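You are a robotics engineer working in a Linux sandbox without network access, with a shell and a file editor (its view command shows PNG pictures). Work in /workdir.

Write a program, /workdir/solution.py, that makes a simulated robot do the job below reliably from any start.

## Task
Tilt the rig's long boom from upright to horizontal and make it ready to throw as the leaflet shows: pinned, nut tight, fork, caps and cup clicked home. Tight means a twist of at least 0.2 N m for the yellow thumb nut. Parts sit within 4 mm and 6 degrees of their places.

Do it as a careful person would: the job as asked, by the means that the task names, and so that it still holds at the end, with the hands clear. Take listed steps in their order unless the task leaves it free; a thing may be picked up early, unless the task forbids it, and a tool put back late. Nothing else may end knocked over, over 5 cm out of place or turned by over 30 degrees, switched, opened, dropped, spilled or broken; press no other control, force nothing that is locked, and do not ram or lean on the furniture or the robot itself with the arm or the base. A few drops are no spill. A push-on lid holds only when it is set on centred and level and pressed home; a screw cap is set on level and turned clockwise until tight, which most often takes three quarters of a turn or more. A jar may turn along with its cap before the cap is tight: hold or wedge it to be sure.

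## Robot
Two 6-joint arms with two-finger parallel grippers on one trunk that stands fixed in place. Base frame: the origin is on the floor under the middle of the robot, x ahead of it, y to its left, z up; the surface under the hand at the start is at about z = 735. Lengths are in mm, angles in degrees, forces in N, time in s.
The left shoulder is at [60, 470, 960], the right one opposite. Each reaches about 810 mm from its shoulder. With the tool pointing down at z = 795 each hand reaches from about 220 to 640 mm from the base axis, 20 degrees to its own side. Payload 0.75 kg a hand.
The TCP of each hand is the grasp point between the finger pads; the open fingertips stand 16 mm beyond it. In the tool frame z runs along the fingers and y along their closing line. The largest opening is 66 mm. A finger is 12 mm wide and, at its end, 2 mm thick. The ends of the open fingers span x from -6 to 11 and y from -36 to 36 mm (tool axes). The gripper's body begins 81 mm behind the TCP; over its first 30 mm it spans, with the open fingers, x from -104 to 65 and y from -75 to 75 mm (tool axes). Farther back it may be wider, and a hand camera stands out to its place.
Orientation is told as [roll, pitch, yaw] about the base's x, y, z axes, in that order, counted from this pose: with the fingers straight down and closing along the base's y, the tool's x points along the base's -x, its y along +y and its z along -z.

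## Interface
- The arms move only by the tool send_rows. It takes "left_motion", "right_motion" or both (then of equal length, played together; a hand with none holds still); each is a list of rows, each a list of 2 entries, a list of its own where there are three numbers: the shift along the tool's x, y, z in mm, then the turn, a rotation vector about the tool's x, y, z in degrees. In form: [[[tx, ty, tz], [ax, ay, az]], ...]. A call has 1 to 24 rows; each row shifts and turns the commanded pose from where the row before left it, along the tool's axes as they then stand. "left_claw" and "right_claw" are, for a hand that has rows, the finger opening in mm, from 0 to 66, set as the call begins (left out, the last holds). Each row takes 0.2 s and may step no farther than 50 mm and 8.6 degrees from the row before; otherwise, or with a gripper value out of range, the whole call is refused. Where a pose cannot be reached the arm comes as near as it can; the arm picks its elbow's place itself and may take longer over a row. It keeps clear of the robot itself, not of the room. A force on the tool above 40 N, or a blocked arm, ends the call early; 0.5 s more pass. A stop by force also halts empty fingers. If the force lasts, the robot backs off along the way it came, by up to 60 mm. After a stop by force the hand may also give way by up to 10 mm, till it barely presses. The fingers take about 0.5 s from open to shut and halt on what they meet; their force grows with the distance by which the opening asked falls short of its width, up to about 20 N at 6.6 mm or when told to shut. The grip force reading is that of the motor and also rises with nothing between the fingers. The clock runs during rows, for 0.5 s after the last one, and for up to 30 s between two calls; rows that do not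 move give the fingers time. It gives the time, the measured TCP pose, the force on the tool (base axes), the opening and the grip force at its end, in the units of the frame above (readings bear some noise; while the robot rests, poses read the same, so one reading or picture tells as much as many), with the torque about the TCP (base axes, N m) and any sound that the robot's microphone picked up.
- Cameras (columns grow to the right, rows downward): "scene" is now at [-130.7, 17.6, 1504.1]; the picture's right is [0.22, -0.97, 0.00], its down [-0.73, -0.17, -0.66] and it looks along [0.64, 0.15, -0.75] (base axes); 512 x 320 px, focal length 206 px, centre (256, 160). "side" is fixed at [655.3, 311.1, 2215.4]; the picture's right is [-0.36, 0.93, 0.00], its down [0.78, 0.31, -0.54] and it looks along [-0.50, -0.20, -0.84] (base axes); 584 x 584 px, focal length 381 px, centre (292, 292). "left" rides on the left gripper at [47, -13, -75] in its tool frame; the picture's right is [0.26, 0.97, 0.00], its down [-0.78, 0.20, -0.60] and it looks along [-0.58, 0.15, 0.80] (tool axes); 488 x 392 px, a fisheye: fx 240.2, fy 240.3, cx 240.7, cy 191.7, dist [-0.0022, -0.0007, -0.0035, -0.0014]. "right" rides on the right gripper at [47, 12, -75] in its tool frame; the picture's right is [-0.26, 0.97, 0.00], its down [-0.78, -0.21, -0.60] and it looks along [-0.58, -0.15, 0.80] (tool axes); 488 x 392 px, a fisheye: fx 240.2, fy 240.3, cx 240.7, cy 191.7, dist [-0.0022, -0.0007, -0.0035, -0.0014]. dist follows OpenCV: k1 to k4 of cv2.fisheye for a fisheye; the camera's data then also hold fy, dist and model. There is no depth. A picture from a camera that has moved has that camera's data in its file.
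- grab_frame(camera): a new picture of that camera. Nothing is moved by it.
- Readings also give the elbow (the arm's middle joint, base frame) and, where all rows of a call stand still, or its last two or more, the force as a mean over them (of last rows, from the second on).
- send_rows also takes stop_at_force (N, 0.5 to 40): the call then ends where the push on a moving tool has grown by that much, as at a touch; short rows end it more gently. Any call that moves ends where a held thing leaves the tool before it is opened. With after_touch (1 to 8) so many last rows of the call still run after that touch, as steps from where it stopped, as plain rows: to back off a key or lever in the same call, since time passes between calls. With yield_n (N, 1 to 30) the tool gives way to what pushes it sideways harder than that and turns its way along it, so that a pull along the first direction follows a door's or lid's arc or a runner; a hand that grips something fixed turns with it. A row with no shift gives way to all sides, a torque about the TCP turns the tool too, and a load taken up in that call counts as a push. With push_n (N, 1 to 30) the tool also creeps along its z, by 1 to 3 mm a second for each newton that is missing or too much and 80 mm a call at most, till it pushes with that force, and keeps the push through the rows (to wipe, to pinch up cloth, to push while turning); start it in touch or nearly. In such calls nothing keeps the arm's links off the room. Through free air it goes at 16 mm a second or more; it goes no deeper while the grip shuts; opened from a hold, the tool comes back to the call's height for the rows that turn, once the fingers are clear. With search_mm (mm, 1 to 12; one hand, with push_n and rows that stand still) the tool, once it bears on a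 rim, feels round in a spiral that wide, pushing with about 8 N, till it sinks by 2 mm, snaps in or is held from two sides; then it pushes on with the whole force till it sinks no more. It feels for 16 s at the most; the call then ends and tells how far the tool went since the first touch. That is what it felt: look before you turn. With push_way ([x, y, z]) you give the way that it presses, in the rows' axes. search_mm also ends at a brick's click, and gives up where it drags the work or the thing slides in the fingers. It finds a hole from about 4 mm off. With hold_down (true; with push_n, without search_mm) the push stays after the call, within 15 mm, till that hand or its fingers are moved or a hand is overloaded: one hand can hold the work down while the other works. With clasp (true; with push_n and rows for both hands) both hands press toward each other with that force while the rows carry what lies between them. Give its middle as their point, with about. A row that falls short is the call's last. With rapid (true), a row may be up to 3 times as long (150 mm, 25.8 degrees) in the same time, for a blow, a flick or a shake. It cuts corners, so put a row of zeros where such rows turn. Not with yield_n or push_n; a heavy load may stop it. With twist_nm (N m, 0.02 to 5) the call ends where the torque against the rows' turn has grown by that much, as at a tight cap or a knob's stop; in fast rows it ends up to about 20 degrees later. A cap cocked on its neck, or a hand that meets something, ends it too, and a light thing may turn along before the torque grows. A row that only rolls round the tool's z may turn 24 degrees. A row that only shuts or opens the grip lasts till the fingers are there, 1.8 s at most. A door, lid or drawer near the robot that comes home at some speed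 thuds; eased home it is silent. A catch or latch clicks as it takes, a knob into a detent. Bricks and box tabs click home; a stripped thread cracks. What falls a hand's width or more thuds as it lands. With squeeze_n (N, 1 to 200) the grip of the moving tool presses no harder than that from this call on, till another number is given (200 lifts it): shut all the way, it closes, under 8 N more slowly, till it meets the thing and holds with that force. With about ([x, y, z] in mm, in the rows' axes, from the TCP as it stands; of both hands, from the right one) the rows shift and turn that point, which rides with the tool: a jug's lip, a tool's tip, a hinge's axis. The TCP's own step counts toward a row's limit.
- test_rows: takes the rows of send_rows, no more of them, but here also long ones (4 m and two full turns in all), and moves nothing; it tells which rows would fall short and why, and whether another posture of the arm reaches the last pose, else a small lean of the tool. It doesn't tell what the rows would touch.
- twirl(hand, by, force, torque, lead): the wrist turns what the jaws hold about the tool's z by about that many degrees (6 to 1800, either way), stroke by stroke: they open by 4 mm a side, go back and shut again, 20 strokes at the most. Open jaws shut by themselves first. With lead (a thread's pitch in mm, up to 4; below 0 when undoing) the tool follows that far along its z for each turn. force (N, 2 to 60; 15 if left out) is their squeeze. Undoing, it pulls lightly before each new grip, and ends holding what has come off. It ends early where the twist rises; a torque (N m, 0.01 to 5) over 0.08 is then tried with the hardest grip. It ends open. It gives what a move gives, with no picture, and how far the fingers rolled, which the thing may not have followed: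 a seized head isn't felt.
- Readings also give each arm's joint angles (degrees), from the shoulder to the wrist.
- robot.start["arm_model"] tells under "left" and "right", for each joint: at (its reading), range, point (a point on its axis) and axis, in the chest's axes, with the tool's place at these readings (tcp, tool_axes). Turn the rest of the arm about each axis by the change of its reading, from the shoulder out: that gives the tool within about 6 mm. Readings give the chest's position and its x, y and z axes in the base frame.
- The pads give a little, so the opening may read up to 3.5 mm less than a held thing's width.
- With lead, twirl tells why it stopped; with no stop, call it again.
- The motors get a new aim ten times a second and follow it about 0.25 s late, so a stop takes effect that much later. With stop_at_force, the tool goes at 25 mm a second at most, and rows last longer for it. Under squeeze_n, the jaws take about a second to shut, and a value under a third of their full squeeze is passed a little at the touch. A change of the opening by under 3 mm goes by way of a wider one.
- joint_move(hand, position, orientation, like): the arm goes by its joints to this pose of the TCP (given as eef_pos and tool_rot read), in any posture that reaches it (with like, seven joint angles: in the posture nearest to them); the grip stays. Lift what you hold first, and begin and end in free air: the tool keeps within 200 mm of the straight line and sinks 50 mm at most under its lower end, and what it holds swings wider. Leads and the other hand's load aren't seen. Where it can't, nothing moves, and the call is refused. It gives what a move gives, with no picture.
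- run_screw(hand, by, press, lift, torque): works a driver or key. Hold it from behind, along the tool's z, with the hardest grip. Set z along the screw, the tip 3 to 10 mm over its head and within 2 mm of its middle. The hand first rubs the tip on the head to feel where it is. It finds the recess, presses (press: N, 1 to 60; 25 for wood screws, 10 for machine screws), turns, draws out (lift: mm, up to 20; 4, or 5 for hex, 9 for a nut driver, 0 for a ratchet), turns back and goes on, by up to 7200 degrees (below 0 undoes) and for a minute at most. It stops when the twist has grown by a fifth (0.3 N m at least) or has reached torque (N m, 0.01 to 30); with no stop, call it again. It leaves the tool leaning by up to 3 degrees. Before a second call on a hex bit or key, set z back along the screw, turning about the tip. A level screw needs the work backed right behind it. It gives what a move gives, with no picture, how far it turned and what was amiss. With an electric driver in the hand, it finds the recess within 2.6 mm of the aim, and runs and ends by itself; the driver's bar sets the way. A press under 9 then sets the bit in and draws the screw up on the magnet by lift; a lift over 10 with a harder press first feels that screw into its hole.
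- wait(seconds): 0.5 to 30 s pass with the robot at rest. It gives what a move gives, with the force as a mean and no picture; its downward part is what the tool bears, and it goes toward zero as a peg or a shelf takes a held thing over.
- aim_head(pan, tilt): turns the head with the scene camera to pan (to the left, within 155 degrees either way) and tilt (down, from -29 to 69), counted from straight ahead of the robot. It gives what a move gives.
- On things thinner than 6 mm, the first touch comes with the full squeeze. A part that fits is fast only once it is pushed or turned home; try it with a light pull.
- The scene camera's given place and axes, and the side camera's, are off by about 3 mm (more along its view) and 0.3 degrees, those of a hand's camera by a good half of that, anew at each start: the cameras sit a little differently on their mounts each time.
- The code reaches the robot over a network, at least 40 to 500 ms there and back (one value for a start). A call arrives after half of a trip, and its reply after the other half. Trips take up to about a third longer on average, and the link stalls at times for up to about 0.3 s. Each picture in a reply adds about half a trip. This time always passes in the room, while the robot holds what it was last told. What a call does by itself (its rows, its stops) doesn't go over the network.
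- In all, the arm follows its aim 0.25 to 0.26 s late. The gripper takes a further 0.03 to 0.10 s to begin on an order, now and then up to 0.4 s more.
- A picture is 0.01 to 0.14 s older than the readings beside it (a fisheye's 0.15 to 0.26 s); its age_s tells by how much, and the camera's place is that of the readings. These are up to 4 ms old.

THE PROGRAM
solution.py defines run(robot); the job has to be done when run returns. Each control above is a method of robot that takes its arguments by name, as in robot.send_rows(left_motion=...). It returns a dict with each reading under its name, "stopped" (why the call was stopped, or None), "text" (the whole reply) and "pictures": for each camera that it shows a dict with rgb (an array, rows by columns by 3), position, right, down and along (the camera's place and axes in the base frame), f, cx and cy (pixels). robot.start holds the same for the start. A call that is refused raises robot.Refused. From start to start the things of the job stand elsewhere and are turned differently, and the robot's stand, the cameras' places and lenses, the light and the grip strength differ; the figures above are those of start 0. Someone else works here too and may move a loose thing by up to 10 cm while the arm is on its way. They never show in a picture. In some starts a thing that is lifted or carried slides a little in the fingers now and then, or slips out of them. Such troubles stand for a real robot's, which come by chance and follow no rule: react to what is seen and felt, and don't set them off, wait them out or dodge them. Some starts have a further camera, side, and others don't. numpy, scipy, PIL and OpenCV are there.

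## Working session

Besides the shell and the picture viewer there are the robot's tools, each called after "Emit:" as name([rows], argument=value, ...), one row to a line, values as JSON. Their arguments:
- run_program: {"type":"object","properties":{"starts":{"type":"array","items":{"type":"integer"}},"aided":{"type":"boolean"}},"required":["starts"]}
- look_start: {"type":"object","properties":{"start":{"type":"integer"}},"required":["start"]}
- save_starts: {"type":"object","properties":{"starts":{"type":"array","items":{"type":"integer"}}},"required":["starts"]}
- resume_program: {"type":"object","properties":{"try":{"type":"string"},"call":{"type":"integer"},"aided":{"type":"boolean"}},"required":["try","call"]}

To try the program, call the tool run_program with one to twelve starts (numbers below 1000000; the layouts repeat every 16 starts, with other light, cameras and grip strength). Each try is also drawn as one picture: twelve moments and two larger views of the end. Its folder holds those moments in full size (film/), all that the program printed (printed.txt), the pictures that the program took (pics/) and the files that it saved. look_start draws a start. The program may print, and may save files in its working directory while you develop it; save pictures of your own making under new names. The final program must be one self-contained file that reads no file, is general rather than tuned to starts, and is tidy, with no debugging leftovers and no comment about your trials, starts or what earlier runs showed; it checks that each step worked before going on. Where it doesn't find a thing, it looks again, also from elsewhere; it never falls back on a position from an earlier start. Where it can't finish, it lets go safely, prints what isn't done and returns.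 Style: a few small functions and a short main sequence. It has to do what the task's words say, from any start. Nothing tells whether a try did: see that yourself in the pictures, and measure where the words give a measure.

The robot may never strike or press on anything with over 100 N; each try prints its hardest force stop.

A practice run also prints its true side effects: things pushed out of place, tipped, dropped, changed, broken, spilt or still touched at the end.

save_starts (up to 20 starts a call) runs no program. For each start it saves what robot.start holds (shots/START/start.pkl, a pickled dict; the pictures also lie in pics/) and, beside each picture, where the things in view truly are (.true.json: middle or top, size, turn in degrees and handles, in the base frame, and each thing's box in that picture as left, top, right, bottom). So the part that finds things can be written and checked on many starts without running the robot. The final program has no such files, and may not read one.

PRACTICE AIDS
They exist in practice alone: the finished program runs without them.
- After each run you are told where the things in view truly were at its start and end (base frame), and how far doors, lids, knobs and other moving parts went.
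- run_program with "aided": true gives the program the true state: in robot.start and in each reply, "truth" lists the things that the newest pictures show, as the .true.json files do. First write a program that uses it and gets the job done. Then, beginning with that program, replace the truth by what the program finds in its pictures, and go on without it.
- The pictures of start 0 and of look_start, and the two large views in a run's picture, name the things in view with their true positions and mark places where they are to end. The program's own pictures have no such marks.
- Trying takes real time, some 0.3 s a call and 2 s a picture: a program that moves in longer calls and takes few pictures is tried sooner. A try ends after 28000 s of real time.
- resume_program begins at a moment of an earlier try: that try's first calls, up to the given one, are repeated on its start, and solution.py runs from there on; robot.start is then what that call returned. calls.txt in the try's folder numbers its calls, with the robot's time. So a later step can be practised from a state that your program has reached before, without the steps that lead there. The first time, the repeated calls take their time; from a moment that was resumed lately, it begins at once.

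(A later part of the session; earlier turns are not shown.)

```bash
cd /workdir; ls; ls w w/src runs; wc -l w/src/*.py; cat w/src/a_geom.py w/src/b_models.py
```

```text
pics
runs
shots
solution.py
start0
w
runs:
002_start0
003_start0
004_start0
005_start4
006_start2
006_start5
007_start0
007_start1
007_start2
007_start3
007_start4
007_start5
007_start6
007_start7
008_start10
008_start11
009_start0
010_start0
011_start0
012_start0
013_start0
014_start0

w:
P_rig.pkl
__pycache__
base0.py
bundle.py
cam0.py
dev.py
err.pkl
hook.py
jd.py
k1.py
kin0.py
mod1.py
mod2.py
mont.py
ov.py
src
sv.py
t.py
v.py

w/src:
__pycache__
a_geom.py
b_models.py
c_vision.py
d_arm.py
e_world.py
f_see.py
g_plan.py
h_work.py
  234 w/src/a_geom.py
  165 w/src/b_models.py
  278 w/src/c_vision.py
  248 w/src/d_arm.py
  127 w/src/e_world.py
  288 w/src/f_see.py
  104 w/src/g_plan.py
  111 w/src/h_work.py
 1555 total
"""Ready the throwing boom: fork, boom, pin, extension, caps, cup, discs, nut and ball.

Lengths are in mm and angles in degrees. A pose is a 4 x 4 matrix.
"""
import copy
import functools
import itertools

import cv2
import numpy as np
from scipy.linalg import block_diag
from scipy.spatial import ConvexHull
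from scipy.spatial.transform import Rotation

X, Y, Z = np.eye(3)
RAD = np.pi / 180
TABLE = 735.0


# ---------------------------------------------------------------- poses

def unit(v):
    v = np.asarray(v, float)
    return v / np.maximum(np.linalg.norm(v, axis=-1, keepdims=True), 1e-9)


def pose(p=(0, 0, 0), R=np.eye(3)):
    T = np.eye(4)
    T[:3, :3], T[:3, 3] = R, p
    return T


def shift(x=0.0, y=0.0, z=0.0):
    return pose((x, y, z))


def turn(vector):
    return pose(R=cv2.Rodrigues(np.asarray(vector, float) * RAD)[0])


def inv(T):
    return pose(-T[:3, 3] @ T[:3, :3], T[:3, :3].T)


def carry(T, points):
    return np.asarray(points, float) @ T[:3, :3].T + T[:3, 3]


def moved(T, d):
    return pose(T[:3, 3] + d, T[:3, :3])


def twist(x):
    """The pose of a shift and a rotation vector."""
    return pose(x[:3], turn(x[3:6])[:3, :3])


def untwist(T):
    return np.r_[T[:3, 3], Rotation.from_matrix(T[:3, :3]).as_rotvec(degrees=True)]


def angle(a, b):
    return np.arccos(np.clip(unit(a) @ unit(b), -1, 1)) / RAD


def between(a, b):
    """The shortest turn that takes direction a to direction b."""
    axis = np.cross(a, b)
    if np.linalg.norm(axis) < 1e-6:
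        axis = np.cross(a, X if abs(unit(a)[0]) < 0.7 else Y)
    return turn(unit(axis) * angle(a, b))


def slope(f, x, h=1e-3):
    f0 = f(x)
    return np.array([(f(x + d) - f0) / h for d in h * np.eye(len(x))]).T


# ---------------------------------------------------------------- shapes

class Shape:
    """Convex solids, for hiding and collision, and samples of their edges, for fitting to pictures.

    An edge sample is a point, its direction, the normals of the two faces that meet there, the
    rounding, its solid and a mark (1 where it is the rim of a dark hole).
    """

    def __init__(self, colour=None):
        self.colour, self.planes, self.first, self.clouds = colour, np.zeros((0, 4)), [], []
        self.edges, self.rounds, self.points = np.zeros((0, 16)), [], np.zeros((0, 3))

    def hull(self, corners):
        corners = np.asarray(corners, float)
        hull = ConvexHull(corners)
        self.first.append(len(self.planes))
        self.planes = np.vstack([self.planes, np.unique(hull.equations.round(5), axis=0)])
        pairs = {tuple(sorted(p)) for s in hull.simplices for p in itertools.combinations(s, 2)}
        along = np.vstack([np.linspace(corners[a], corners[b], 2 + int(np.linalg.norm(corners[a] - corners[b]) / 6))
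                           for a, b in sorted(pairs)])
        spaced = along[np.unique(along // 6, axis=0, return_index=True)[1]]
        self.clouds.append(np.vstack([corners[hull.vertices], spaced]))
        self.points = np.vstack(self.clouds)
        self.low, self.high = self.points.min(axis=0), self.points.max(axis=0)
        self.middle = (self.low + self.high) / 2
        self.size = np.linalg.norm(self.points - self.middle, axis=1).max()
        return self

    def edge(self, points, along, one, other, bevel, step, mark=0):
        rows = np.zeros((len(points), 16))
        rows[:, 0:3], rows[:, 3:6], rows[:, 6:9], rows[:, 9:12] = points, along, one, other
        rows[:, 12:] = bevel, len(self.first) - 1, mark, step
        self.edges = np.vstack([self.edges, rows])

    def line(self, a, b, one, other, bevel=0.0, mark=0):
        a, b = np.asarray(a, float), np.asarray(b, float)
        length = np.linalg.norm(b - a)
        n = max(2, int(length / 2 + 0.37))
        self.edge(a + np.outer((np.arange(n) + 0.5) / n, b - a), unit(b - a), one, other, bevel, length / n, mark)
        return self

    def box(self, xs, ys, zs, bevel=0.0, T=np.eye(4), drawn=True, corner=1.0):
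        span = np.sort(np.array([xs, ys, zs], float))
        self.hull(carry(T, list(itertools.product(*span))))
        for k, a, b in itertools.product(range(3) if drawn else (), (0, 1), (0, 1)):
            i, j = (k + 1) % 3, (k + 2) % 3
            ends = np.zeros((2, 3))
            ends[:, k] = span[k] + np.array([1, -1]) * min(bevel + corner, 0.4 * np.ptp(span[k]))
            ends[:, i], ends[:, j] = span[i, a] + bevel * (1 - 2 * a), span[j, b] + bevel * (1 - 2 * b)
            self.line(*carry(T, ends), T[:3, i] * (2 * a - 1), T[:3, j] * (2 * b - 1), bevel)
        return self

    def circle(self, centre, normal, radius, bevel=0.0, mark=0):
        frame = between(Z, normal)[:3, :3]
        n = max(10, int(radius * 3 + 0.37))
        a = 2 * np.pi * np.arange(n) / n
        out = np.c_[np.cos(a), np.sin(a), 0 * a] @ frame.T
        self.edge(centre + out * (radius - bevel) - frame[:, 2] * bevel, np.cross(frame[:, 2], out), frame[:, 2],
                  -out if mark else out, bevel, 2 * np.pi * radius / n, mark)
        return self

    def holes(self, centres, normal, radius):
        for centre in centres:
            self.circle(np.asarray(centre, float), normal, radius, mark=1)
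        return self

    def rod(self, a, b, radius, bevel=(0.0, 0.0), drawn=True):
        """A cylinder from a to b; a bevel of None leaves that end's rim undrawn."""
        a, b = np.asarray(a, float), np.asarray(b, float)
        t = np.arange(16) * np.pi / 8
        ring = radius * np.c_[np.cos(t), np.sin(t), 0 * t] @ between(Z, b - a)[:3, :3].T
        self.hull(np.vstack([a + ring, b + ring]))
        if drawn:
            axis = unit(b - a)
            for end, normal, rounding in ((a, -axis, bevel[0]), (b, axis, bevel[1])):
                if rounding is not None:
                    self.circle(end, normal, radius, rounding)
            self.rounds.append((a + axis * (bevel[0] or 0), b - axis * (bevel[1] or 0), radius, len(self.first) - 1))
        return self

    def ball(self, centre, radius):
        centre = np.asarray(centre, float)
        self.hull(centre + radius * unit([p for p in itertools.product((-1, 0, 1), repeat=3) if any(p)]))
        self.rounds.append((centre, centre, radius, len(self.first) - 1))
        return self

    def inner(self):
        """Some points spread through the shape, well within its outline."""
        points = np.random.default_rng(0).uniform(self.low, self.high, (3000, 3))
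        points = points[self.gap(points) < -1.2]
        chosen = [np.linalg.norm(points - self.middle, axis=1).argmin()]
        for _ in range(47):
            chosen.append(np.linalg.norm(points[:, None] - points[chosen], axis=2).min(axis=1).argmax())
        return points[chosen]

    def gap(self, points):
        """A lower bound of each point's distance from the shape; below zero inside it."""
        return np.maximum.reduceat(points @ self.planes[:, :3].T + self.planes[:, 3], self.first, axis=1).min(axis=1)

    def hides(self, eye, points, grow=0.0, own=None):
        """Which of the points the shape hides from the eye."""
        start = self.planes[:, :3] @ eye + self.planes[:, 3] - grow
        rate = (points - eye) @ self.planes[:, :3].T
        t = -start / np.where(np.abs(rate) < 1e-9, 1e-9, rate)
        enter = np.maximum.reduceat(np.where(rate < 0, t, 0), self.first, axis=1)
        leave = np.minimum.reduceat(np.where(rate >= 0, t, 1), self.first, axis=1)
        hit = (enter < leave) & (enter < 1)
        if own is not None:
            hit[np.arange(len(points)), own] = False
        return hit.any(axis=1)

    def facing(self, eye):
        """Every edge as seen from the eye: points, directions, outward sides, lengths, kinds and solids.

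        The kind is 0 for a crease, 1 for an outline, 2 for a hole's rim and -1 for one turned away.
        """
        e = self.edges
        view = unit(eye - e[:, 0:3])
        a, b = np.sum(view * e[:, 6:9], 1), np.sum(view * e[:, 9:12], 1)
        kind = np.where(e[:, 14] > 0, np.where(a > 0.22, 2, -1), np.where(a * b < 0, 1, np.where(np.minimum(a, b) > 0.15, 0, -1)))
        out = np.where((kind == 1)[:, None], unit(np.abs(b)[:, None] * e[:, 6:9] + np.abs(a)[:, None] * e[:, 9:12]),
                       unit(e[:, 6:9] + e[:, 9:12]))
        rows = [np.c_[e[:, 0:3] + out * e[:, 12:13], e[:, 3:6], np.where(e[:, 14:15] > 0, -e[:, 9:12], out), e[:, 15], kind, e[:, 13]]]
        rows += [round_outline(eye, *one) for one in self.rounds]
        return np.vstack(rows)


def apart(a, b, T, enough):
    """The distance between shape a and shape b at pose T in a's frame."""
    least = enough
    for shape, points in ((a, carry(T, b.points)), (b, carry(inv(T), a.points))):
        near = points[np.all((points > shape.low - enough) & (points < shape.high + enough), axis=1)]
        if len(near):
            least = min(least, shape.gap(near).min())
    return least


def round_outline(eye, a, b, radius, solid):
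    """The outline of a cylinder's side, or of a ball, as seen from the eye."""
    length = np.linalg.norm(b - a)
    if length == 0:
        frame = between(Z, eye - a)[:3, :3]
        t = np.arange(80) * np.pi / 40
        sine = min(radius / np.linalg.norm(eye - a), 0.99)
        out = np.c_[np.cos(t) * np.sqrt(1 - sine ** 2), np.sin(t) * np.sqrt(1 - sine ** 2), 0 * t + sine] @ frame.T
        points, along, step = a + radius * out, unit(np.cross(frame[:, 2], out)), radius * np.pi / 40
    else:
        axis, n = (b - a) / length, max(2, int(length / 2 + 0.37))
        flat = eye - a - axis * ((eye - a) @ axis)
        sine = min(radius / max(np.linalg.norm(flat), 1e-6), 0.99)
        out = np.repeat([unit(flat) * sine + side * np.cross(axis, unit(flat)) * np.sqrt(1 - sine ** 2) for side in (1, -1)], n, 0)
        points = a + np.outer(np.tile((np.arange(n) + 0.5) / n, 2), b - a) + radius * out
        along, step = np.tile(axis, (2 * n, 1)), length / n
    return np.c_[points, along, out, np.tile([step, 1, solid], (len(points), 1))]
from a_geom import *


# ---------------------------------------------------------------- the kit and the hands
# The rig's frame lies on the table under the pivot, and the boom's at the pivot; the long arm points along -y.
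# A colour is (log red / green, log blue / green) in a picture balanced on the table's wood.

WOOD, BLACK, GREY, WHITE = (0.18, -0.29), (0.06, -0.1), (0.04, -0.07), (0.04, -0.11)
SAME = np.eye(4)
PAD = 4.2  # the middle of the finger pads, along the tool's x


def rig_shape():
    s = Shape().box((-41.8, 41.8), (-184.9, 75), (0, 8), 0.5, corner=2)
    s.holes([(x, 50 - 10 * k, 8) for x in (-34, 34) for k in range(22)], Z, 2.35)
    for x, y in itertools.product((-30, 30), (65, -175)):
        s.circle(np.array([x, y, 9.5]), Z, 3.65, 0.5)
    s.box((-16.3, 16.3), (-112.3, -87.7), (7, 22), 1)
    for g in (-1, 1):
        s.line((g * 8.3, -104.3, 22), (g * 8.3, -95.7, 22), Z, -g * X, mark=1)
        s.line((-7.3, -100 + g * 5.3, 22), (7.3, -100 + g * 5.3, 22), Z, -g * Y, mark=1)
    for g in (-1, 1):
        s.box((g * 13.9, g * 22.1), (-6.2, 6.2), (7, 114), 0.8, corner=5)
        s.box((g * 13, g * 22), (-55, 55), (8, 21), drawn=False)
        for h in (-1, 1):
            foot, top = np.array([0, h * 40, 13.1]), np.array([0, h * 6, 71.5])
            s.box((g * 22, g * 30.1), (-4.9, 4.9), (-5, 72.6), 0.8, moved(between(Z, top - foot), foot), corner=5)
    return s.rod((-13, 0, 100), (13, 0, 100), 10, drawn=False)


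def boom_shape():
    s = Shape().box((-8, 8), (-192.8, 82), (-5.9, 5.9), 0.8, corner=3)
    for g in (-1, 1):
        s.holes([(g * 8, 10 * k - 0.4, 0) for k in range(-18, 8)], g * X, 2.4)
    for y in (-148, -184):
        s.rod((0, y, 5.9), (0, y, 24.3), 2.75, (None, 0.5))
    return s.rod((0, 65, 5.9), (0, 65, 9), 12).rod((0, 65, 9), (0, 65, 57.2), 3.75, (None, 0.3))


def holder_shape():
    s = Shape().box((-29, 29), (-72, 69), (0, 8), 0.5).box((-16, 16), (-53, -29), (8, 23), 0.8)
    return s.rod((0, 32, 8), (0, 32, 12), 17, (None, 0.3)).holes([(0, 32, 12)], Z, 14)


def leaflet_shape():
    s = Shape().hull([(x, y, z) for x, z in ((0, 0), (132, 267), (193, 0)) for y in (-210, 210)])
    foot, top, front = np.array([0, 210, 1]), np.array([66, 210, 133]), unit((-2, 0, 1))
    for g in (-1, 1):
        s.line(foot * [1, g, 1], top * [1, g, 1], front, unit(g * Y - 3 * front))
    return s.line(foot * [1, -1, 1], foot, front, unit(-Z - 3 * front))


def fork_shape():
    s = Shape((-0.38, -0.16)).box((-7.7, 7.7), (-4.8, 4.8), (0, 11.5), 0.5).box((-9, 9), (-9.05, 9.05), (10.6, 83.9), 0.8)
    for g in (-1, 1):
        s.holes([(g * 9, 0, 19.7 + 10 * k) for k in range(5)], g * X, 2.35)
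    for g in (-1, 1):
        s.box((g * 9.1, g * 16.4), (-9.05, 9.05), (69.8, 111), 1.2)
        s.holes([(g * 16.4, 0, 100.4)], g * X, 3.1).holes([(g * 9.1, 0, 100.4)], -g * X, 3.1)
    return s


def pin_shape():
    s = Shape((0.76, -0.2)).box((-10, 10), (-9, 9), (-9, 9), 3)
    return s.rod((10, 0, 0), (47.3, 0, 0), 2.85, (None, None)).ball((47.3, 0, 0), 2.85)


def extension_shape():
    s = Shape(WHITE).box((-8.8, 8.8), (-148, 9.3), (0, 10.1), 0.6, corner=4)
    for z, normal in ((10.1, Z), (0, -Z)):
        s.holes([(0, 0, z), (0, -36, z)], normal, 3.25).holes([(0, -51.2 - 10 * k, z) for k in range(8)], normal, 2.55)
    return s.rod((0, -138.5, 10.1), (0, -138.5, 18), 2.9, (None, 0.5))


def round_shape(colour, radius, height, bevel, bore=None):
    s = Shape(colour).rod((0, 0, 0), (0, 0, height), radius, bevel)
    return s.holes([(0, 0, height)], Z, bore) if bore else s


def finger_edges(opening):
    """The fingers' sharp edges in the tool's frame."""
    s = Shape().hull(np.vstack([np.eye(3), -np.ones(3)]) - 300 * Z)
    far, near, tip = np.array([-1.2, -0.1, 16.4]), np.array([8.2, 3.2, 16.4]), np.array([10, 0, 16.4])
    lines = [(far, (-27.4, 7.2, -56), 0.03, 0.85, (-0.1, -1, 0.1), (-1, 0, 0.35)),
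             (near, (18.8, 25.6, -36), 0.03, 0.8, (1, 0, 0.16), (0, 1, 0.4)), (far, tip, 0.1, 0.9, -Y, Z)]
    for g, (a, b, begin, end, one, other) in itertools.product((-1, 1), lines):
        mirror = np.array([1, g, 1])
        s.line(*((a + (b - a) * t + Y * opening / 2) * mirror for t in (begin, end)), unit(one) * mirror, unit(other) * mirror)
    return s


def add_fingers(s, opening):
    blade = [(x, y, 16) for x in (-1, 10) for y in (0, 2.5)] + [(19, 5, -36), (19, 25.6, -36)]
    blade += [(x, y, -56) for x in (-27.4, 19) for y in (7.2, 25.6)]
    root = [(x, y, z) for x, z in ((18, -36), (25, -43), (28, -50), (27, -58), (22, -81), (-26, -81), (-27, -56)) for y in (6.5, 25.6)]
    for g, corners in itertools.product((-1, 1), (blade, root)):
        s.hull((corners + Y * opening / 2) * [1, g, 1])
    return s


@functools.lru_cache(None)
def finger_shape(opening):
    """What the hand hides from its own camera."""
    return add_fingers(Shape(), opening).box((-60, -30), (-300, 300), (-111, -54), drawn=False)


@functools.lru_cache(None)
def hand_shape(sign, opening):
    s = add_fingers(Shape(), opening)
    for box in (((-24, 26), (-75, 75), (-111, -78)), ((-105, -20), (-25, 25), (-136, -98)),
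                ((20, 66), (0, 26 * sign), (-100, -70)), ((-32, 32), (-32, 32), (-225, -111))):
        s.box(*box, drawn=False)
    return s


class Thing:
    """Something on the table. A part also has ways to rest, turns that leave it alike, and places to grip it.

    A grip is a point, the closing line, the width there and a cost. The nose is the point that enters its seat first.
    """

    def __init__(self, name, shape, rests=(SAME,), twins=(SAME,), grips=(), mass=0.02, nose=(0, 0, 0)):
        self.name, self.shape, self.mass, self.nose = name, shape, mass, np.array(nose, float)
        self.twins, self.grips, self.round = np.array(twins), grips, len(twins) > 4
        self.rests = [moved(T, -Z * carry(T, shape.points)[:, 2].min()) for T in rests]
        self.pose, self.fixed, self.merit = None, shape.colour is None, 0.0

    def middle(self):
        return carry(self.pose, self.shape.middle)

    def holds(self):
        """Every way to hold it: the tool's poses in its frame, the widths and the costs."""
        found = []
        for (point, line, width, cost), a, (depth, shallow) in itertools.product(
                self.grips, range(0, 360, 15), ((11, 0), (7, 0.1), (4.5, 0.3), (3, 0.9))):
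            T = pose(point) @ between(Y, line) @ turn(Y * a) @ shift(-PAD, 0, depth - 16)
            if min(apart(hand_shape(sign, round(width) + 4), self.shape, inv(T), 2) for sign in (-1, 1)) > 0.5:
                found.append((T, width, cost + shallow))
        return [np.array(column) for column in zip(*found)]


def boom():
    return Thing("boom", boom_shape(), grips=[((0, -y, 0), g * line, width, (170 - y) / 200) for y in (60, 130, 166) for g in (-1, 1)
                                              for line, width in ((X, 16), (Z, 11.8))])


def kit():
    """The loose parts, in the leaflet's order."""
    spun = [turn(Z * a) for a in range(0, 360, 15)]
    side, over = turn(X * 90), turn(X * 180)
    fork = Thing("fork", fork_shape(), (SAME, side, turn(Y * 82.8)), (SAME, turn(Z * 180)), [
        ((0, 0, 77), Y, 18, 0), ((0, 0, 55), Y, 18, 0), ((0, 0, 52), X, 18, 0), ((0, 0, 80), X, 33, 0.1), ((0, 0, 101), X, 33, 0.5)], 0.04)
    pin = Thing("pin", pin_shape(), (SAME, turn(Y * -90)), [turn(X * a) for a in range(0, 360, 90)], [((-1, 0, 0), Y, 18, 0)], nose=(50, 0, 0))
    extension = Thing("extension", extension_shape(), (SAME, turn(Y * 90), turn(Y * -90), turn(X * -3.1) @ turn(Y * 180)), nose=(0, -18, 0),
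                      grips=[((0, y, 6), g * X, 17.6, cost) for y, cost in ((-18, 0.3), (-45, 0), (-70, 0.3)) for g in (-1, 1)])
    cap = round_shape(BLACK, 7.4, 14, (0.3, 1.7))
    caps = [Thing("cap", cap, (SAME, side), spun, [((0, 0, 8), Y, 15, 0)]) for _ in range(2)]
    cup = round_shape((0.46, 0.16), 23, 24, (0.5, 0.5), 20).holes([(0, 0, 9.8)], Z, 3.35)
    cup = Thing("cup", cup, (SAME, over, side), spun, [((0, 0, 14), Y, 46, 0)])
    disc = round_shape(GREY, 25, 11.9, (0.7, 0.7), 4.75)
    discs = [Thing("disc", disc, (SAME,), spun, [((0, 0, 7), Y, 50, 0)], 0.15) for _ in range(3)]
    nut = Thing("nut", round_shape((0.2, -0.95), 12.8, 15, (0.8, 0.8), 4.4), (SAME, side), spun, [((0, 0, 9), Y, 25, 0)])
    ball = Thing("ball", Shape((0.6, -0.74)).ball((0, 0, 0), 26), (SAME,), spun, [((0, 0, 0), Y, 52, 0)])
    return [fork, pin, extension, *caps, cup, *discs, nut, ball]
```

```bash
cd /workdir; cat w/src/d_arm.py w/src/e_world.py
```

```text
from c_vision import *


# ---------------------------------------------------------------- the arms

LOW, HIGH = np.array([-120, -100, 17, -166, 13, -166]), np.array([120, 67, 168, 166, 122, 166])
STIFFNESS = np.array([43, 265, 227, 10, 37, 10.4])
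UPPER, CRANK, FORE, HAND = 300.0, 59.55, 300.0, 199.7
DOWN = np.diag([-1.0, 1.0, -1.0])
# The spread of an arm's errors: joint offsets, its base, the camera's mount, and what is left at one posture.
ERRORS = np.array([0.5, 0.5, 0.5, 2.4, 2, 2.6, 7, 7, 4, 0.35, 0.35, 1, 1.5, 1.5, 2.5, 0.18, 0.18, 0.18, 0.5, 0.5, 0.5, 0.15, 0.15, 0.15])


def spin(k, angles):
    """Turns about axis k, one for each angle."""
    c, s = np.cos(np.asarray(angles) * RAD), np.sin(np.asarray(angles) * RAD)
    R, i, j = np.zeros(c.shape + (3, 3)), (k + 1) % 3, (k + 2) % 3
    R[..., k, k], R[..., i, i], R[..., j, j], R[..., j, i], R[..., i, j] = 1, c, c, s, -s
    return R


def chain(shoulder, a):
    """The tool's pose at these joint angles, and a point on each joint's axis with its direction."""
    about_z, about_y = spin(2, a), spin(1, a)
    upper = about_z[0] @ about_y[1]
    fore = upper @ about_y[2] @ about_z[3]
    R = fore @ about_y[4] @ about_z[5]
    elbow = shoulder + upper @ (CRANK, 0, UPPER)
    wrist = elbow + fore[:, 2] * FORE
    return (pose(wrist + R[:, 2] * HAND, R), np.array([shoulder, shoulder, elbow, wrist, wrist, wrist]),
            np.array([Z, upper[:, 1], upper[:, 1], fore[:, 2], fore[:, 1], R[:, 2]]))


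def solve(shoulder, T):
    """The joint angles for one tool pose or many, elbow up and wrist unflipped; nan beyond the reach."""
    w = T[..., :3, 3] - T[..., :3, 2] * HAND - shoulder
    out, upper, crank = np.hypot(w[..., 0], w[..., 1]), np.hypot(UPPER, CRANK), np.arctan2(CRANK, UPPER)
    cosine = (out ** 2 + w[..., 2] ** 2 - upper ** 2 - FORE ** 2) / (2 * upper * FORE)
    bend = np.arccos(np.where(np.abs(cosine) < 1, cosine, np.nan))
    lift = np.arctan2(out, w[..., 2]) - np.arctan2(FORE * np.sin(bend), upper + FORE * np.cos(bend))
    waist = np.arctan2(w[..., 1], w[..., 0])
    M = np.swapaxes(spin(2, waist / RAD) @ spin(1, (lift + bend) / RAD), -1, -2) @ T[..., :3, :3]
    return np.stack([waist, lift - crank, bend + crank, np.arctan2(M[..., 1, 2], M[..., 0, 2]),
                     np.arccos(np.clip(M[..., 2, 2], -1, 1)), np.arctan2(M[..., 2, 1], -M[..., 2, 0])], axis=-1) / RAD


def strain(a):
    """How awkward postures are; infinite outside the joints' ranges."""
    over = np.maximum([0, 0, 45, 0, 35, 0] - a, 0) * [0, 0, 1 / 18, 0, 1 / 14, 0]
    over += np.maximum(np.abs(a) - [80, 60, 150, 70, 110, 130], 0) / [30, 30, 20, 80, 20, 40]
    return np.where(np.all((a > LOW) & (a < HIGH), axis=-1), np.sum(over ** 2, axis=-1), np.inf)


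class Trouble(Exception):
    """A step did not go as it should."""


class Arm:
    """An arm with its camera. It learns how its readings differ from the truth, and makes up for its joints' friction."""

    def __init__(self, robot, side):
        self.robot, self.side, self.sign = robot, side, -1 if side == "left" else 1
        self.shoulder = np.array([60, -470.0 * self.sign, 960])
        self.error, self.doubt = np.zeros(24), np.diag(ERRORS ** 2)
        self.way, self.trim, self.load = np.zeros(6), np.zeros((3, 6)), 0.0
        self.a = self.command = solve(self.shoulder, self.reported(robot.start))
        self.read(robot.start)
        self.view = View(robot.start["pictures"][side])
        self.mount = inv(self.reported(robot.start)) @ self.view.pose
        self.home = solve(self.shoulder, pose((270, -500 * self.sign, 1010), DOWN))
        self.held, self.in_hand, self.sightings, self.adrift = None, None, 0, True

    def reported(self, reply):
        turned = Rotation.from_euler("xyz", reply[self.side + "_tool_rot"], degrees=True)
        return pose(reply[self.side + "_eef_pos"], turned.as_matrix() @ DOWN)

    def read(self, reply):
        self.reply, self.opening = reply, reply[self.side + "_opening"]
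        a, kept = solve(self.shoulder, self.reported(reply)), np.ones(24)
        kept[18:] = np.exp(-np.linalg.norm(a - self.a) / 40)
        self.a, self.error = a, self.error * kept
        self.doubt = self.doubt * np.outer(kept, kept) + np.diag((1 - kept ** 2) * ERRORS ** 2)

    def base(self, error):
        return shift(450, 0, TABLE) @ twist(error[6:12]) @ shift(-450, 0, -TABLE)

    def tool(self, a=None, error=None):
        """Where the tool truly is at these readings."""
        a, error = self.a if a is None else a, self.error if error is None else error
        return self.base(error) @ chain(self.shoulder, a + error[:6])[0] @ twist(error[18:])

    def lens(self, error=None):
        """The camera's pose in the tool's frame."""
        return self.mount @ twist((self.error if error is None else error)[12:18])

    def angles(self, T):
        """The readings at which the tool truly has this pose, or these poses."""
        return solve(self.shoulder, inv(self.base(self.error)) @ T @ inv(twist(self.error[18:]))) - self.error[:6]

    def learn(self, camera, terms, search, extra=()):
        """Fit the pose camera(error), and further unknowns with these spreads, to a picture; take the result into the errors.

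        terms(pose) gives the fit's terms and search(spread) its starts. Returns the amount of edges found and the further unknowns.
        """
        guess = camera(self.error)
        H = slope(lambda error: small_twist(inv(guess) @ camera(error)), self.error)
        spread = H @ self.doubt @ H.T
        weight = np.linalg.inv(block_diag(spread, *np.square(extra)))
        fits = [fit(terms(lambda x: guess @ twist(x)), weight, start, reaches) for start, reaches in search(spread)]
        x, told, share, amount = max(fits, key=lambda f: f[2] * f[3] - 0.5 * f[0] @ weight @ f[0], default=(0, 0, 0, 0))
        if share < 0.5 or amount < 40 or x @ weight @ x > 60:
            return 0.0, np.zeros(len(extra))
        gain = self.doubt @ H.T @ weight[:6, :6]
        self.error = self.error + gain @ x[:6]
        self.doubt = self.doubt - gain @ (spread - np.linalg.inv(told + weight)[:6, :6]) @ gain.T
        for _ in range(2):
            self.error = self.error + np.diag(ERRORS ** 2) @ H.T @ np.linalg.solve(
                H @ np.diag(ERRORS ** 2) @ H.T, small_twist(inv(camera(self.error)) @ guess @ twist(x)))
        return share * amount, x[6:]

    def learn_mount(self):
        """Find by the fingers' edges how the camera sits on the hand."""
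        edges = finger_edges(self.opening)
        self.learn(self.lens, lambda lens: [(self.view, edges, lambda x: inv(lens(x)), lambda x: [])],
                   lambda spread: [(np.zeros(6), (14, 8, 5, 3, 2))])
        self.aimed()

    def photo(self):
        """A picture taken at rest."""
        for _ in range(5):
            before = self.a
            self.read(self.robot.wait(seconds=0.5))
            if np.abs(self.a - before).max() < 0.15:
                break
        self.view = View(self.robot.grab_frame(camera=self.side)["pictures"][self.side])
        return self.aimed()

    def aimed(self):
        """The last picture, with the camera's pose and the hand's parts as they are now believed."""
        self.view.pose, back = self.tool() @ self.lens(), inv(self.lens())
        self.view.fingers = [(finger_shape(round(self.opening)), back, 1.0)]
        if self.held:
            self.view.fingers.append((self.held.shape, back @ self.in_hand, 1.0))
        return self.view

    def lead(self, a, force):
        """How far the command must lie ahead of the joints to carry the arm, overcome friction and push with this force."""
        T, points, axes = chain(self.shoulder, a)
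        elbow, wrist, tip = (np.vstack([points[2:4], T[:3, 3]]) - self.shoulder) @ np.cross(axes[1], Z) / 1000
        lever = np.cross(axes, T[:3, 3] - points) / 1000
        bend = lever @ (np.add(force, Z * 9.81 * self.load)) / STIFFNESS / RAD
        sag = bend + [0, -2.05 * (0.89 * elbow + 0.75 * wrist + 0.35 * tip), -0.35, 0, 0, 0]
        friction = np.array([0.15, 0.36 + 0.5 * abs(sag[1]), 0.42, 0.12, 0.18, 0.15])
        return sag + self.way * friction + self.trim[self.way.astype(int), range(6)]

    def rows(self, commands):
        """Rows that lead through these commands, and the command after each row."""
        rows, reached, last = [], [], self.command
        for command in commands:
            step = untwist(inv(chain(self.shoulder, last)[0]) @ chain(self.shoulder, command)[0])
            parts = int(max(np.linalg.norm(step[:3]) / 46, np.linalg.norm(step[3:]) / 8.2)) + 1
            for a in np.linspace(last, command, parts + 1)[1:]:
                step = untwist(inv(chain(self.shoulder, last)[0]) @ chain(self.shoulder, a)[0]).round(4)
                rows.append([step[:3].tolist(), step[3:].tolist()])
                reached.append(last := a)
        return rows, reached

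    def send(self, commands, claw=None, **options):
        rows, reached = self.rows(commands)
        if claw is not None:
            options[self.side + "_claw"] = float(claw)
        self.sounds = ""
        for first in range(0, len(rows), 24):
            self.read(self.robot.send_rows(**{self.side + "_motion": rows[first:first + 24]}, **options))
            self.command = reached[first:first + 24][-1]
            self.sounds += self.reply["text"]
            if self.reply["stopped"] or "out of reach" in self.reply["text"]:
                self.command, self.adrift = self.a, True
                raise Trouble(f"the {self.side} arm stopped: {self.reply['stopped'] or 'out of reach'}")

    def follow(self, path, step=40.0, force=(0, 0, 0), rest=0, **options):
        """Move through these postures, by at most step a row; the force grows along the way."""
        stations, ways, path = [], [], [self.a] + list(path)
        for a, b in zip(path, path[1:]):
            self.way = np.where(np.abs(b - a) > 0.025, np.sign(b - a), self.way)
            move = untwist(inv(self.tool(a)) @ self.tool(b))
            parts = int(max(np.linalg.norm(move[:3]), 5.2 * np.linalg.norm(move[3:]), 4 * np.abs(b - a).max()) / step) + 1
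            stations += list(np.linspace(a, b, parts + 1)[1 if stations else 0:])
            ways += [self.way] * (len(stations) - len(ways))
        commands = []
        for a, self.way, share in zip(stations, ways, np.linspace(0, 1, len(stations))):
            commands.append(a + self.lead(a, np.multiply(force, share)))
        self.send(commands + commands[-1:] * rest, **options)

    def line(self, T, spacing=12.0):
        """Postures along the straight line to this pose."""
        now = self.tool()
        move = untwist(inv(now) @ T)
        shares = np.linspace(0, 1, int(np.linalg.norm(move[:3]) / spacing) + 2)[1:]
        path = self.angles(np.array([now @ twist(move * share) for share in shares]))
        if not np.all((path > LOW - 5) & (path < HIGH + 5)):
            raise Trouble(f"the {self.side} arm does not reach")
        return path

    def miss(self, T, point):
        """By how much a point of the tool has still to move for the tool to have this pose."""
        return carry(T, point) - carry(self.tool(), point)

    def anchor(self):
        """In free air, give the arm a command that is known exactly."""
        T = chain(self.shoulder, self.a)[0]
        turned = Rotation.from_matrix(T[:3, :3] @ DOWN).as_euler("xyz", degrees=True)
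        self.command, self.adrift = self.a, False
        self.read(self.robot.joint_move(hand=self.side, position=T[:3, 3].tolist(), orientation=turned.tolist(),
                                        like=np.insert(self.a, 2, 0).tolist()))

    def move(self, path, step=10.0, **options):
        """Follow a path in free air, and learn from where the joints come to rest."""
        start = self.a
        self.follow(path, step, rest=2, **options)
        slot, driven = (self.way.astype(int), range(6)), (path[-1] - start) * self.way > 0.3
        self.trim[slot] = np.clip(self.trim[slot] + 0.6 * driven * (path[-1] - self.a) * (not self.adrift), -1.5, 1.5)

    def nudge(self, d):
        """Shift the command without turning it."""
        self.send([solve(self.shoulder, moved(chain(self.shoulder, self.command)[0], d))] * 2)

    def glide(self, T, point, way, short=0.0, within=1.0, pace=3.0):
        """Slide a point of the tool along its line to pose T, till it is so far short of it. Returns False if it is held back."""
        slack, waits = 0.0, 0
        while slack < 8:
            miss = self.miss(T, point)
            ahead, aside = miss @ way - short, miss - way * (miss @ way)
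            off = np.linalg.norm(aside)
            waiting = off > within + 0.3 * max(ahead, 0) and slack < 2 and waits < 10
            if ahead < 0.5 and not waiting:
                return True
            waits += waiting
            step = np.clip(0.7 * ahead + 0.3, 0, 0.3 if waiting else pace)
            self.nudge(way * step + aside * (0.8 if slack < 2 else 0) * min(1, 3 / max(off, 0.1)))
            gained = (miss - self.miss(T, point)) @ way
            slack = 0.0 if gained > max(0.6 * step, 0.3) else max(slack + step - gained, 0)
        return False

    def relax(self, claw=None, rows=1, **options):
        """Stop pushing, and set the fingers."""
        self.way = np.zeros(6)
        self.send([self.a + self.lead(self.a, (0, 0, 0))] * rows, claw, **options)
from d_arm import *


# ---------------------------------------------------------------- what stands on the table

CLEAR = 0.15  # the merit of a clear sighting
SPECK = Shape().box((-2, 2), (-2, 2), (-2, 2), drawn=False)


class World:
    """The rig, its surroundings and the parts, as far as they have been found."""

    def __init__(self, arms):
        self.rig, self.boom = Thing("rig", rig_shape()), boom()
        self.holder, self.leaflet = Thing("holder", holder_shape()), Thing("leaflet", leaflet_shape())
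        self.stand = Thing("stand", Shape().box((120, 185), (-700, 700), (760, 835), drawn=False))
        self.stand.pose = SAME
        self.parts = kit()
        self.things = [self.rig, self.boom, self.holder, self.leaflet, self.stand] + self.parts
        self.arms, self.rng = arms, np.random.default_rng(0)
        self.tilt, self.play, self.zone, self.range = 55.0, 0.3, None, 590.0

    def set_boom(self, tilt):
        for part in self.parts[2:]:
            if part.fixed:
                part.pose = self.boom_at(tilt) @ inv(self.boom.pose) @ part.pose
        self.tilt, self.boom.pose = tilt, self.boom_at(tilt)

    def boom_at(self, tilt):
        return self.rig.pose @ shift(z=100) @ turn(X * -tilt)

    def seat(self, part):
        """A part's pose on the rig, the way it goes in, and how far it goes from first touch to home."""
        fork, _, extension, _, _, cup = self.parts[:6]
        k = sum(other.fixed for other in self.parts if other.name == part.name and other is not part)
        host, place, length = {
            "fork": (self.rig, (0, -100, 11), 11), "pin": (fork, (-26.4, 0, 100.4), 40), "extension": (self.boom, (0, -148, 5.9), 18.4),
            "cap": (self.boom, (0, -148 - 36 * k, 16), 8.3), "cup": (extension, (0, -138.5, 10.1), 7.9), "ball": (cup, (0, 0, 40.6), 10),
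            "disc": (self.boom, (0, 65, 9 + 11.9 * k), 48.2 - 11.9 * k), "nut": (self.boom, (0, 65, 44.7), 12.5)}[part.name]
        return host.pose @ pose(place), host.pose[:3, :3] @ (X if part.name == "pin" else -Z), length

    def known(self, but=()):
        held = [arm.held for arm in self.arms]
        return [thing for thing in self.things if thing.pose is not None and thing not in but and thing not in held]

    def sure(self, but=()):
        return [thing for thing in self.known(but) if thing.fixed or thing.merit > 0.02]

    def taken(self, part, T):
        """Whether another part of its kind is at this pose already."""
        return any(other.name == part.name and np.linalg.norm(other.middle() - carry(T, part.shape.middle)) < part.shape.size
                   for other in self.known([part]))

    def loose(self):
        return [part for part in self.parts if not part.fixed and all(part is not arm.held for arm in self.arms)]

    def ceiling(self):
        """How high the table counts: as high as the fork while that has not been seen clearly."""
        return TABLE + max([0] + [100 for part in self.loose() if part.name == "fork" and part.merit < CLEAR])

    def blockers(self, camera, point, size, but=()):
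        """The things that may hide what lies within size of a point, with their poses in the camera's frame."""
        eye, back = camera[:3, 3], inv(camera)
        sight = np.linspace(eye, point, 30)
        spare = size + np.linalg.norm(point - eye) / 58
        return [(thing.shape, back @ thing.pose, -0.3) for thing in self.sure(but)
                if thing.shape.gap(carry(inv(thing.pose), sight)).min() < spare]

    def gap(self, shape, T, but=(), enough=25.0, table=True):
        """How far a shape at pose T is from the table and the things on it."""
        least, middle = min(enough, (shape.points @ T[2, :3]).min() + T[2, 3] - TABLE if table else enough), carry(T, shape.middle)
        for thing in self.known(but):
            if np.linalg.norm(thing.middle() - middle) < shape.size + thing.shape.size + least:
                least = min(least, apart(shape, thing.shape, inv(T) @ thing.pose, max(least, 0)))
        return least

    def room(self, arm, a, opening, but=(), enough=25.0, table=True):
        """How far the arm at this posture, with what it holds, is from everything else."""
        T, joints, hand = arm.tool(a), chain(arm.shoulder, a)[1], hand_shape(arm.sign, round(opening))
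        least = self.gap(hand, T, but, enough, False)
        if table:
            least = min(least, (hand.points @ T[2, :3]).min() + T[2, 3] - self.ceiling())
        if arm.held and arm.held not in but:
            least = self.gap(arm.held.shape, T @ arm.in_hand, but, least, table)
        fore = np.linspace(joints[2], joints[3], 10)
        tall = [thing.shape.gap(carry(inv(thing.pose), fore)).min() - 38 for thing in self.known(but) if thing.shape.size > 100]
        return min([least] + tall)

    def ground(self, point):
        """The height of what bears a thing at this place."""
        on = [thing.shape.gap(carry(inv(thing.pose), [[*point[:2], TABLE + 4]]))[0] < 0
              for thing in (self.rig, self.holder) if thing.pose is not None]
        return TABLE + 8 * any(on)

    def in_zone(self, points, margin=0.0):
        """Which points lie over the working part of the table."""
        return (points[..., :2] @ self.zone[:, :2].T + self.zone[:, 2]).max(axis=-1) < -margin


def clear(world, arm, path, opening, margin):
    """Whether the arm keeps this margin along a path; near its ends, what the ends leave."""
    ends = [min(margin, world.room(arm, a, opening) - 2) for a in (path[0], path[-1])]
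    stations = []
    for a, b in zip(path, path[1:]):
        stations += list(np.linspace(a, b, int(np.abs(b - a) @ [9, 9, 7, 3, 4, 2] / 16) + 2)[1:])
    for k in np.random.default_rng(0).permutation(len(stations)):
        need = min(margin, ends[0] + 2 * k, ends[1] + 2 * (len(stations) - 1 - k))
        if world.room(arm, stations[k], opening, enough=need + 1) < need:
            return False
    return True


def route(world, arm, goal, opening):
    """Postures that lead to the goal through free air."""
    rng, start = np.random.default_rng(1), arm.a
    raised = [[a] + [arm.angles(moved(arm.tool(a), d)) for d in (Z * 50, Z * 110, Z * 180, (-70, 0, 50), (-110, 0, 130))] for a in (start, goal)]
    paths = [[start, a, b, goal] for a in raised[0] for b in raised[1]]
    for _ in range(150):
        a, b = (ends[rng.integers(6)] for ends in raised)
        paths.append([start, a, a + (b - a) * rng.random(6) + rng.normal(size=6) * [12, 14, 14, 15, 15, 15] - [0, 15, 0, 0, 0, 0], b, goal])
    paths = [np.array(path) for path in paths if np.all(np.isfinite(strain(np.array([a for a in path if a is not start]))))]
    paths.sort(key=lambda path: np.sum(np.linalg.norm(np.diff(path, axis=0) * [2, 2, 2, 1, 1, 0.7], axis=1)))
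    for margin, path in itertools.product((24, 12), paths):
        path = path[np.r_[True, np.abs(np.diff(path, axis=0)).max(axis=1) > 0]]
        if len(path) > 1 and clear(world, arm, path, opening, margin):
            return path[1:]
    raise Trouble(f"no free way for the {arm.side} arm")
```

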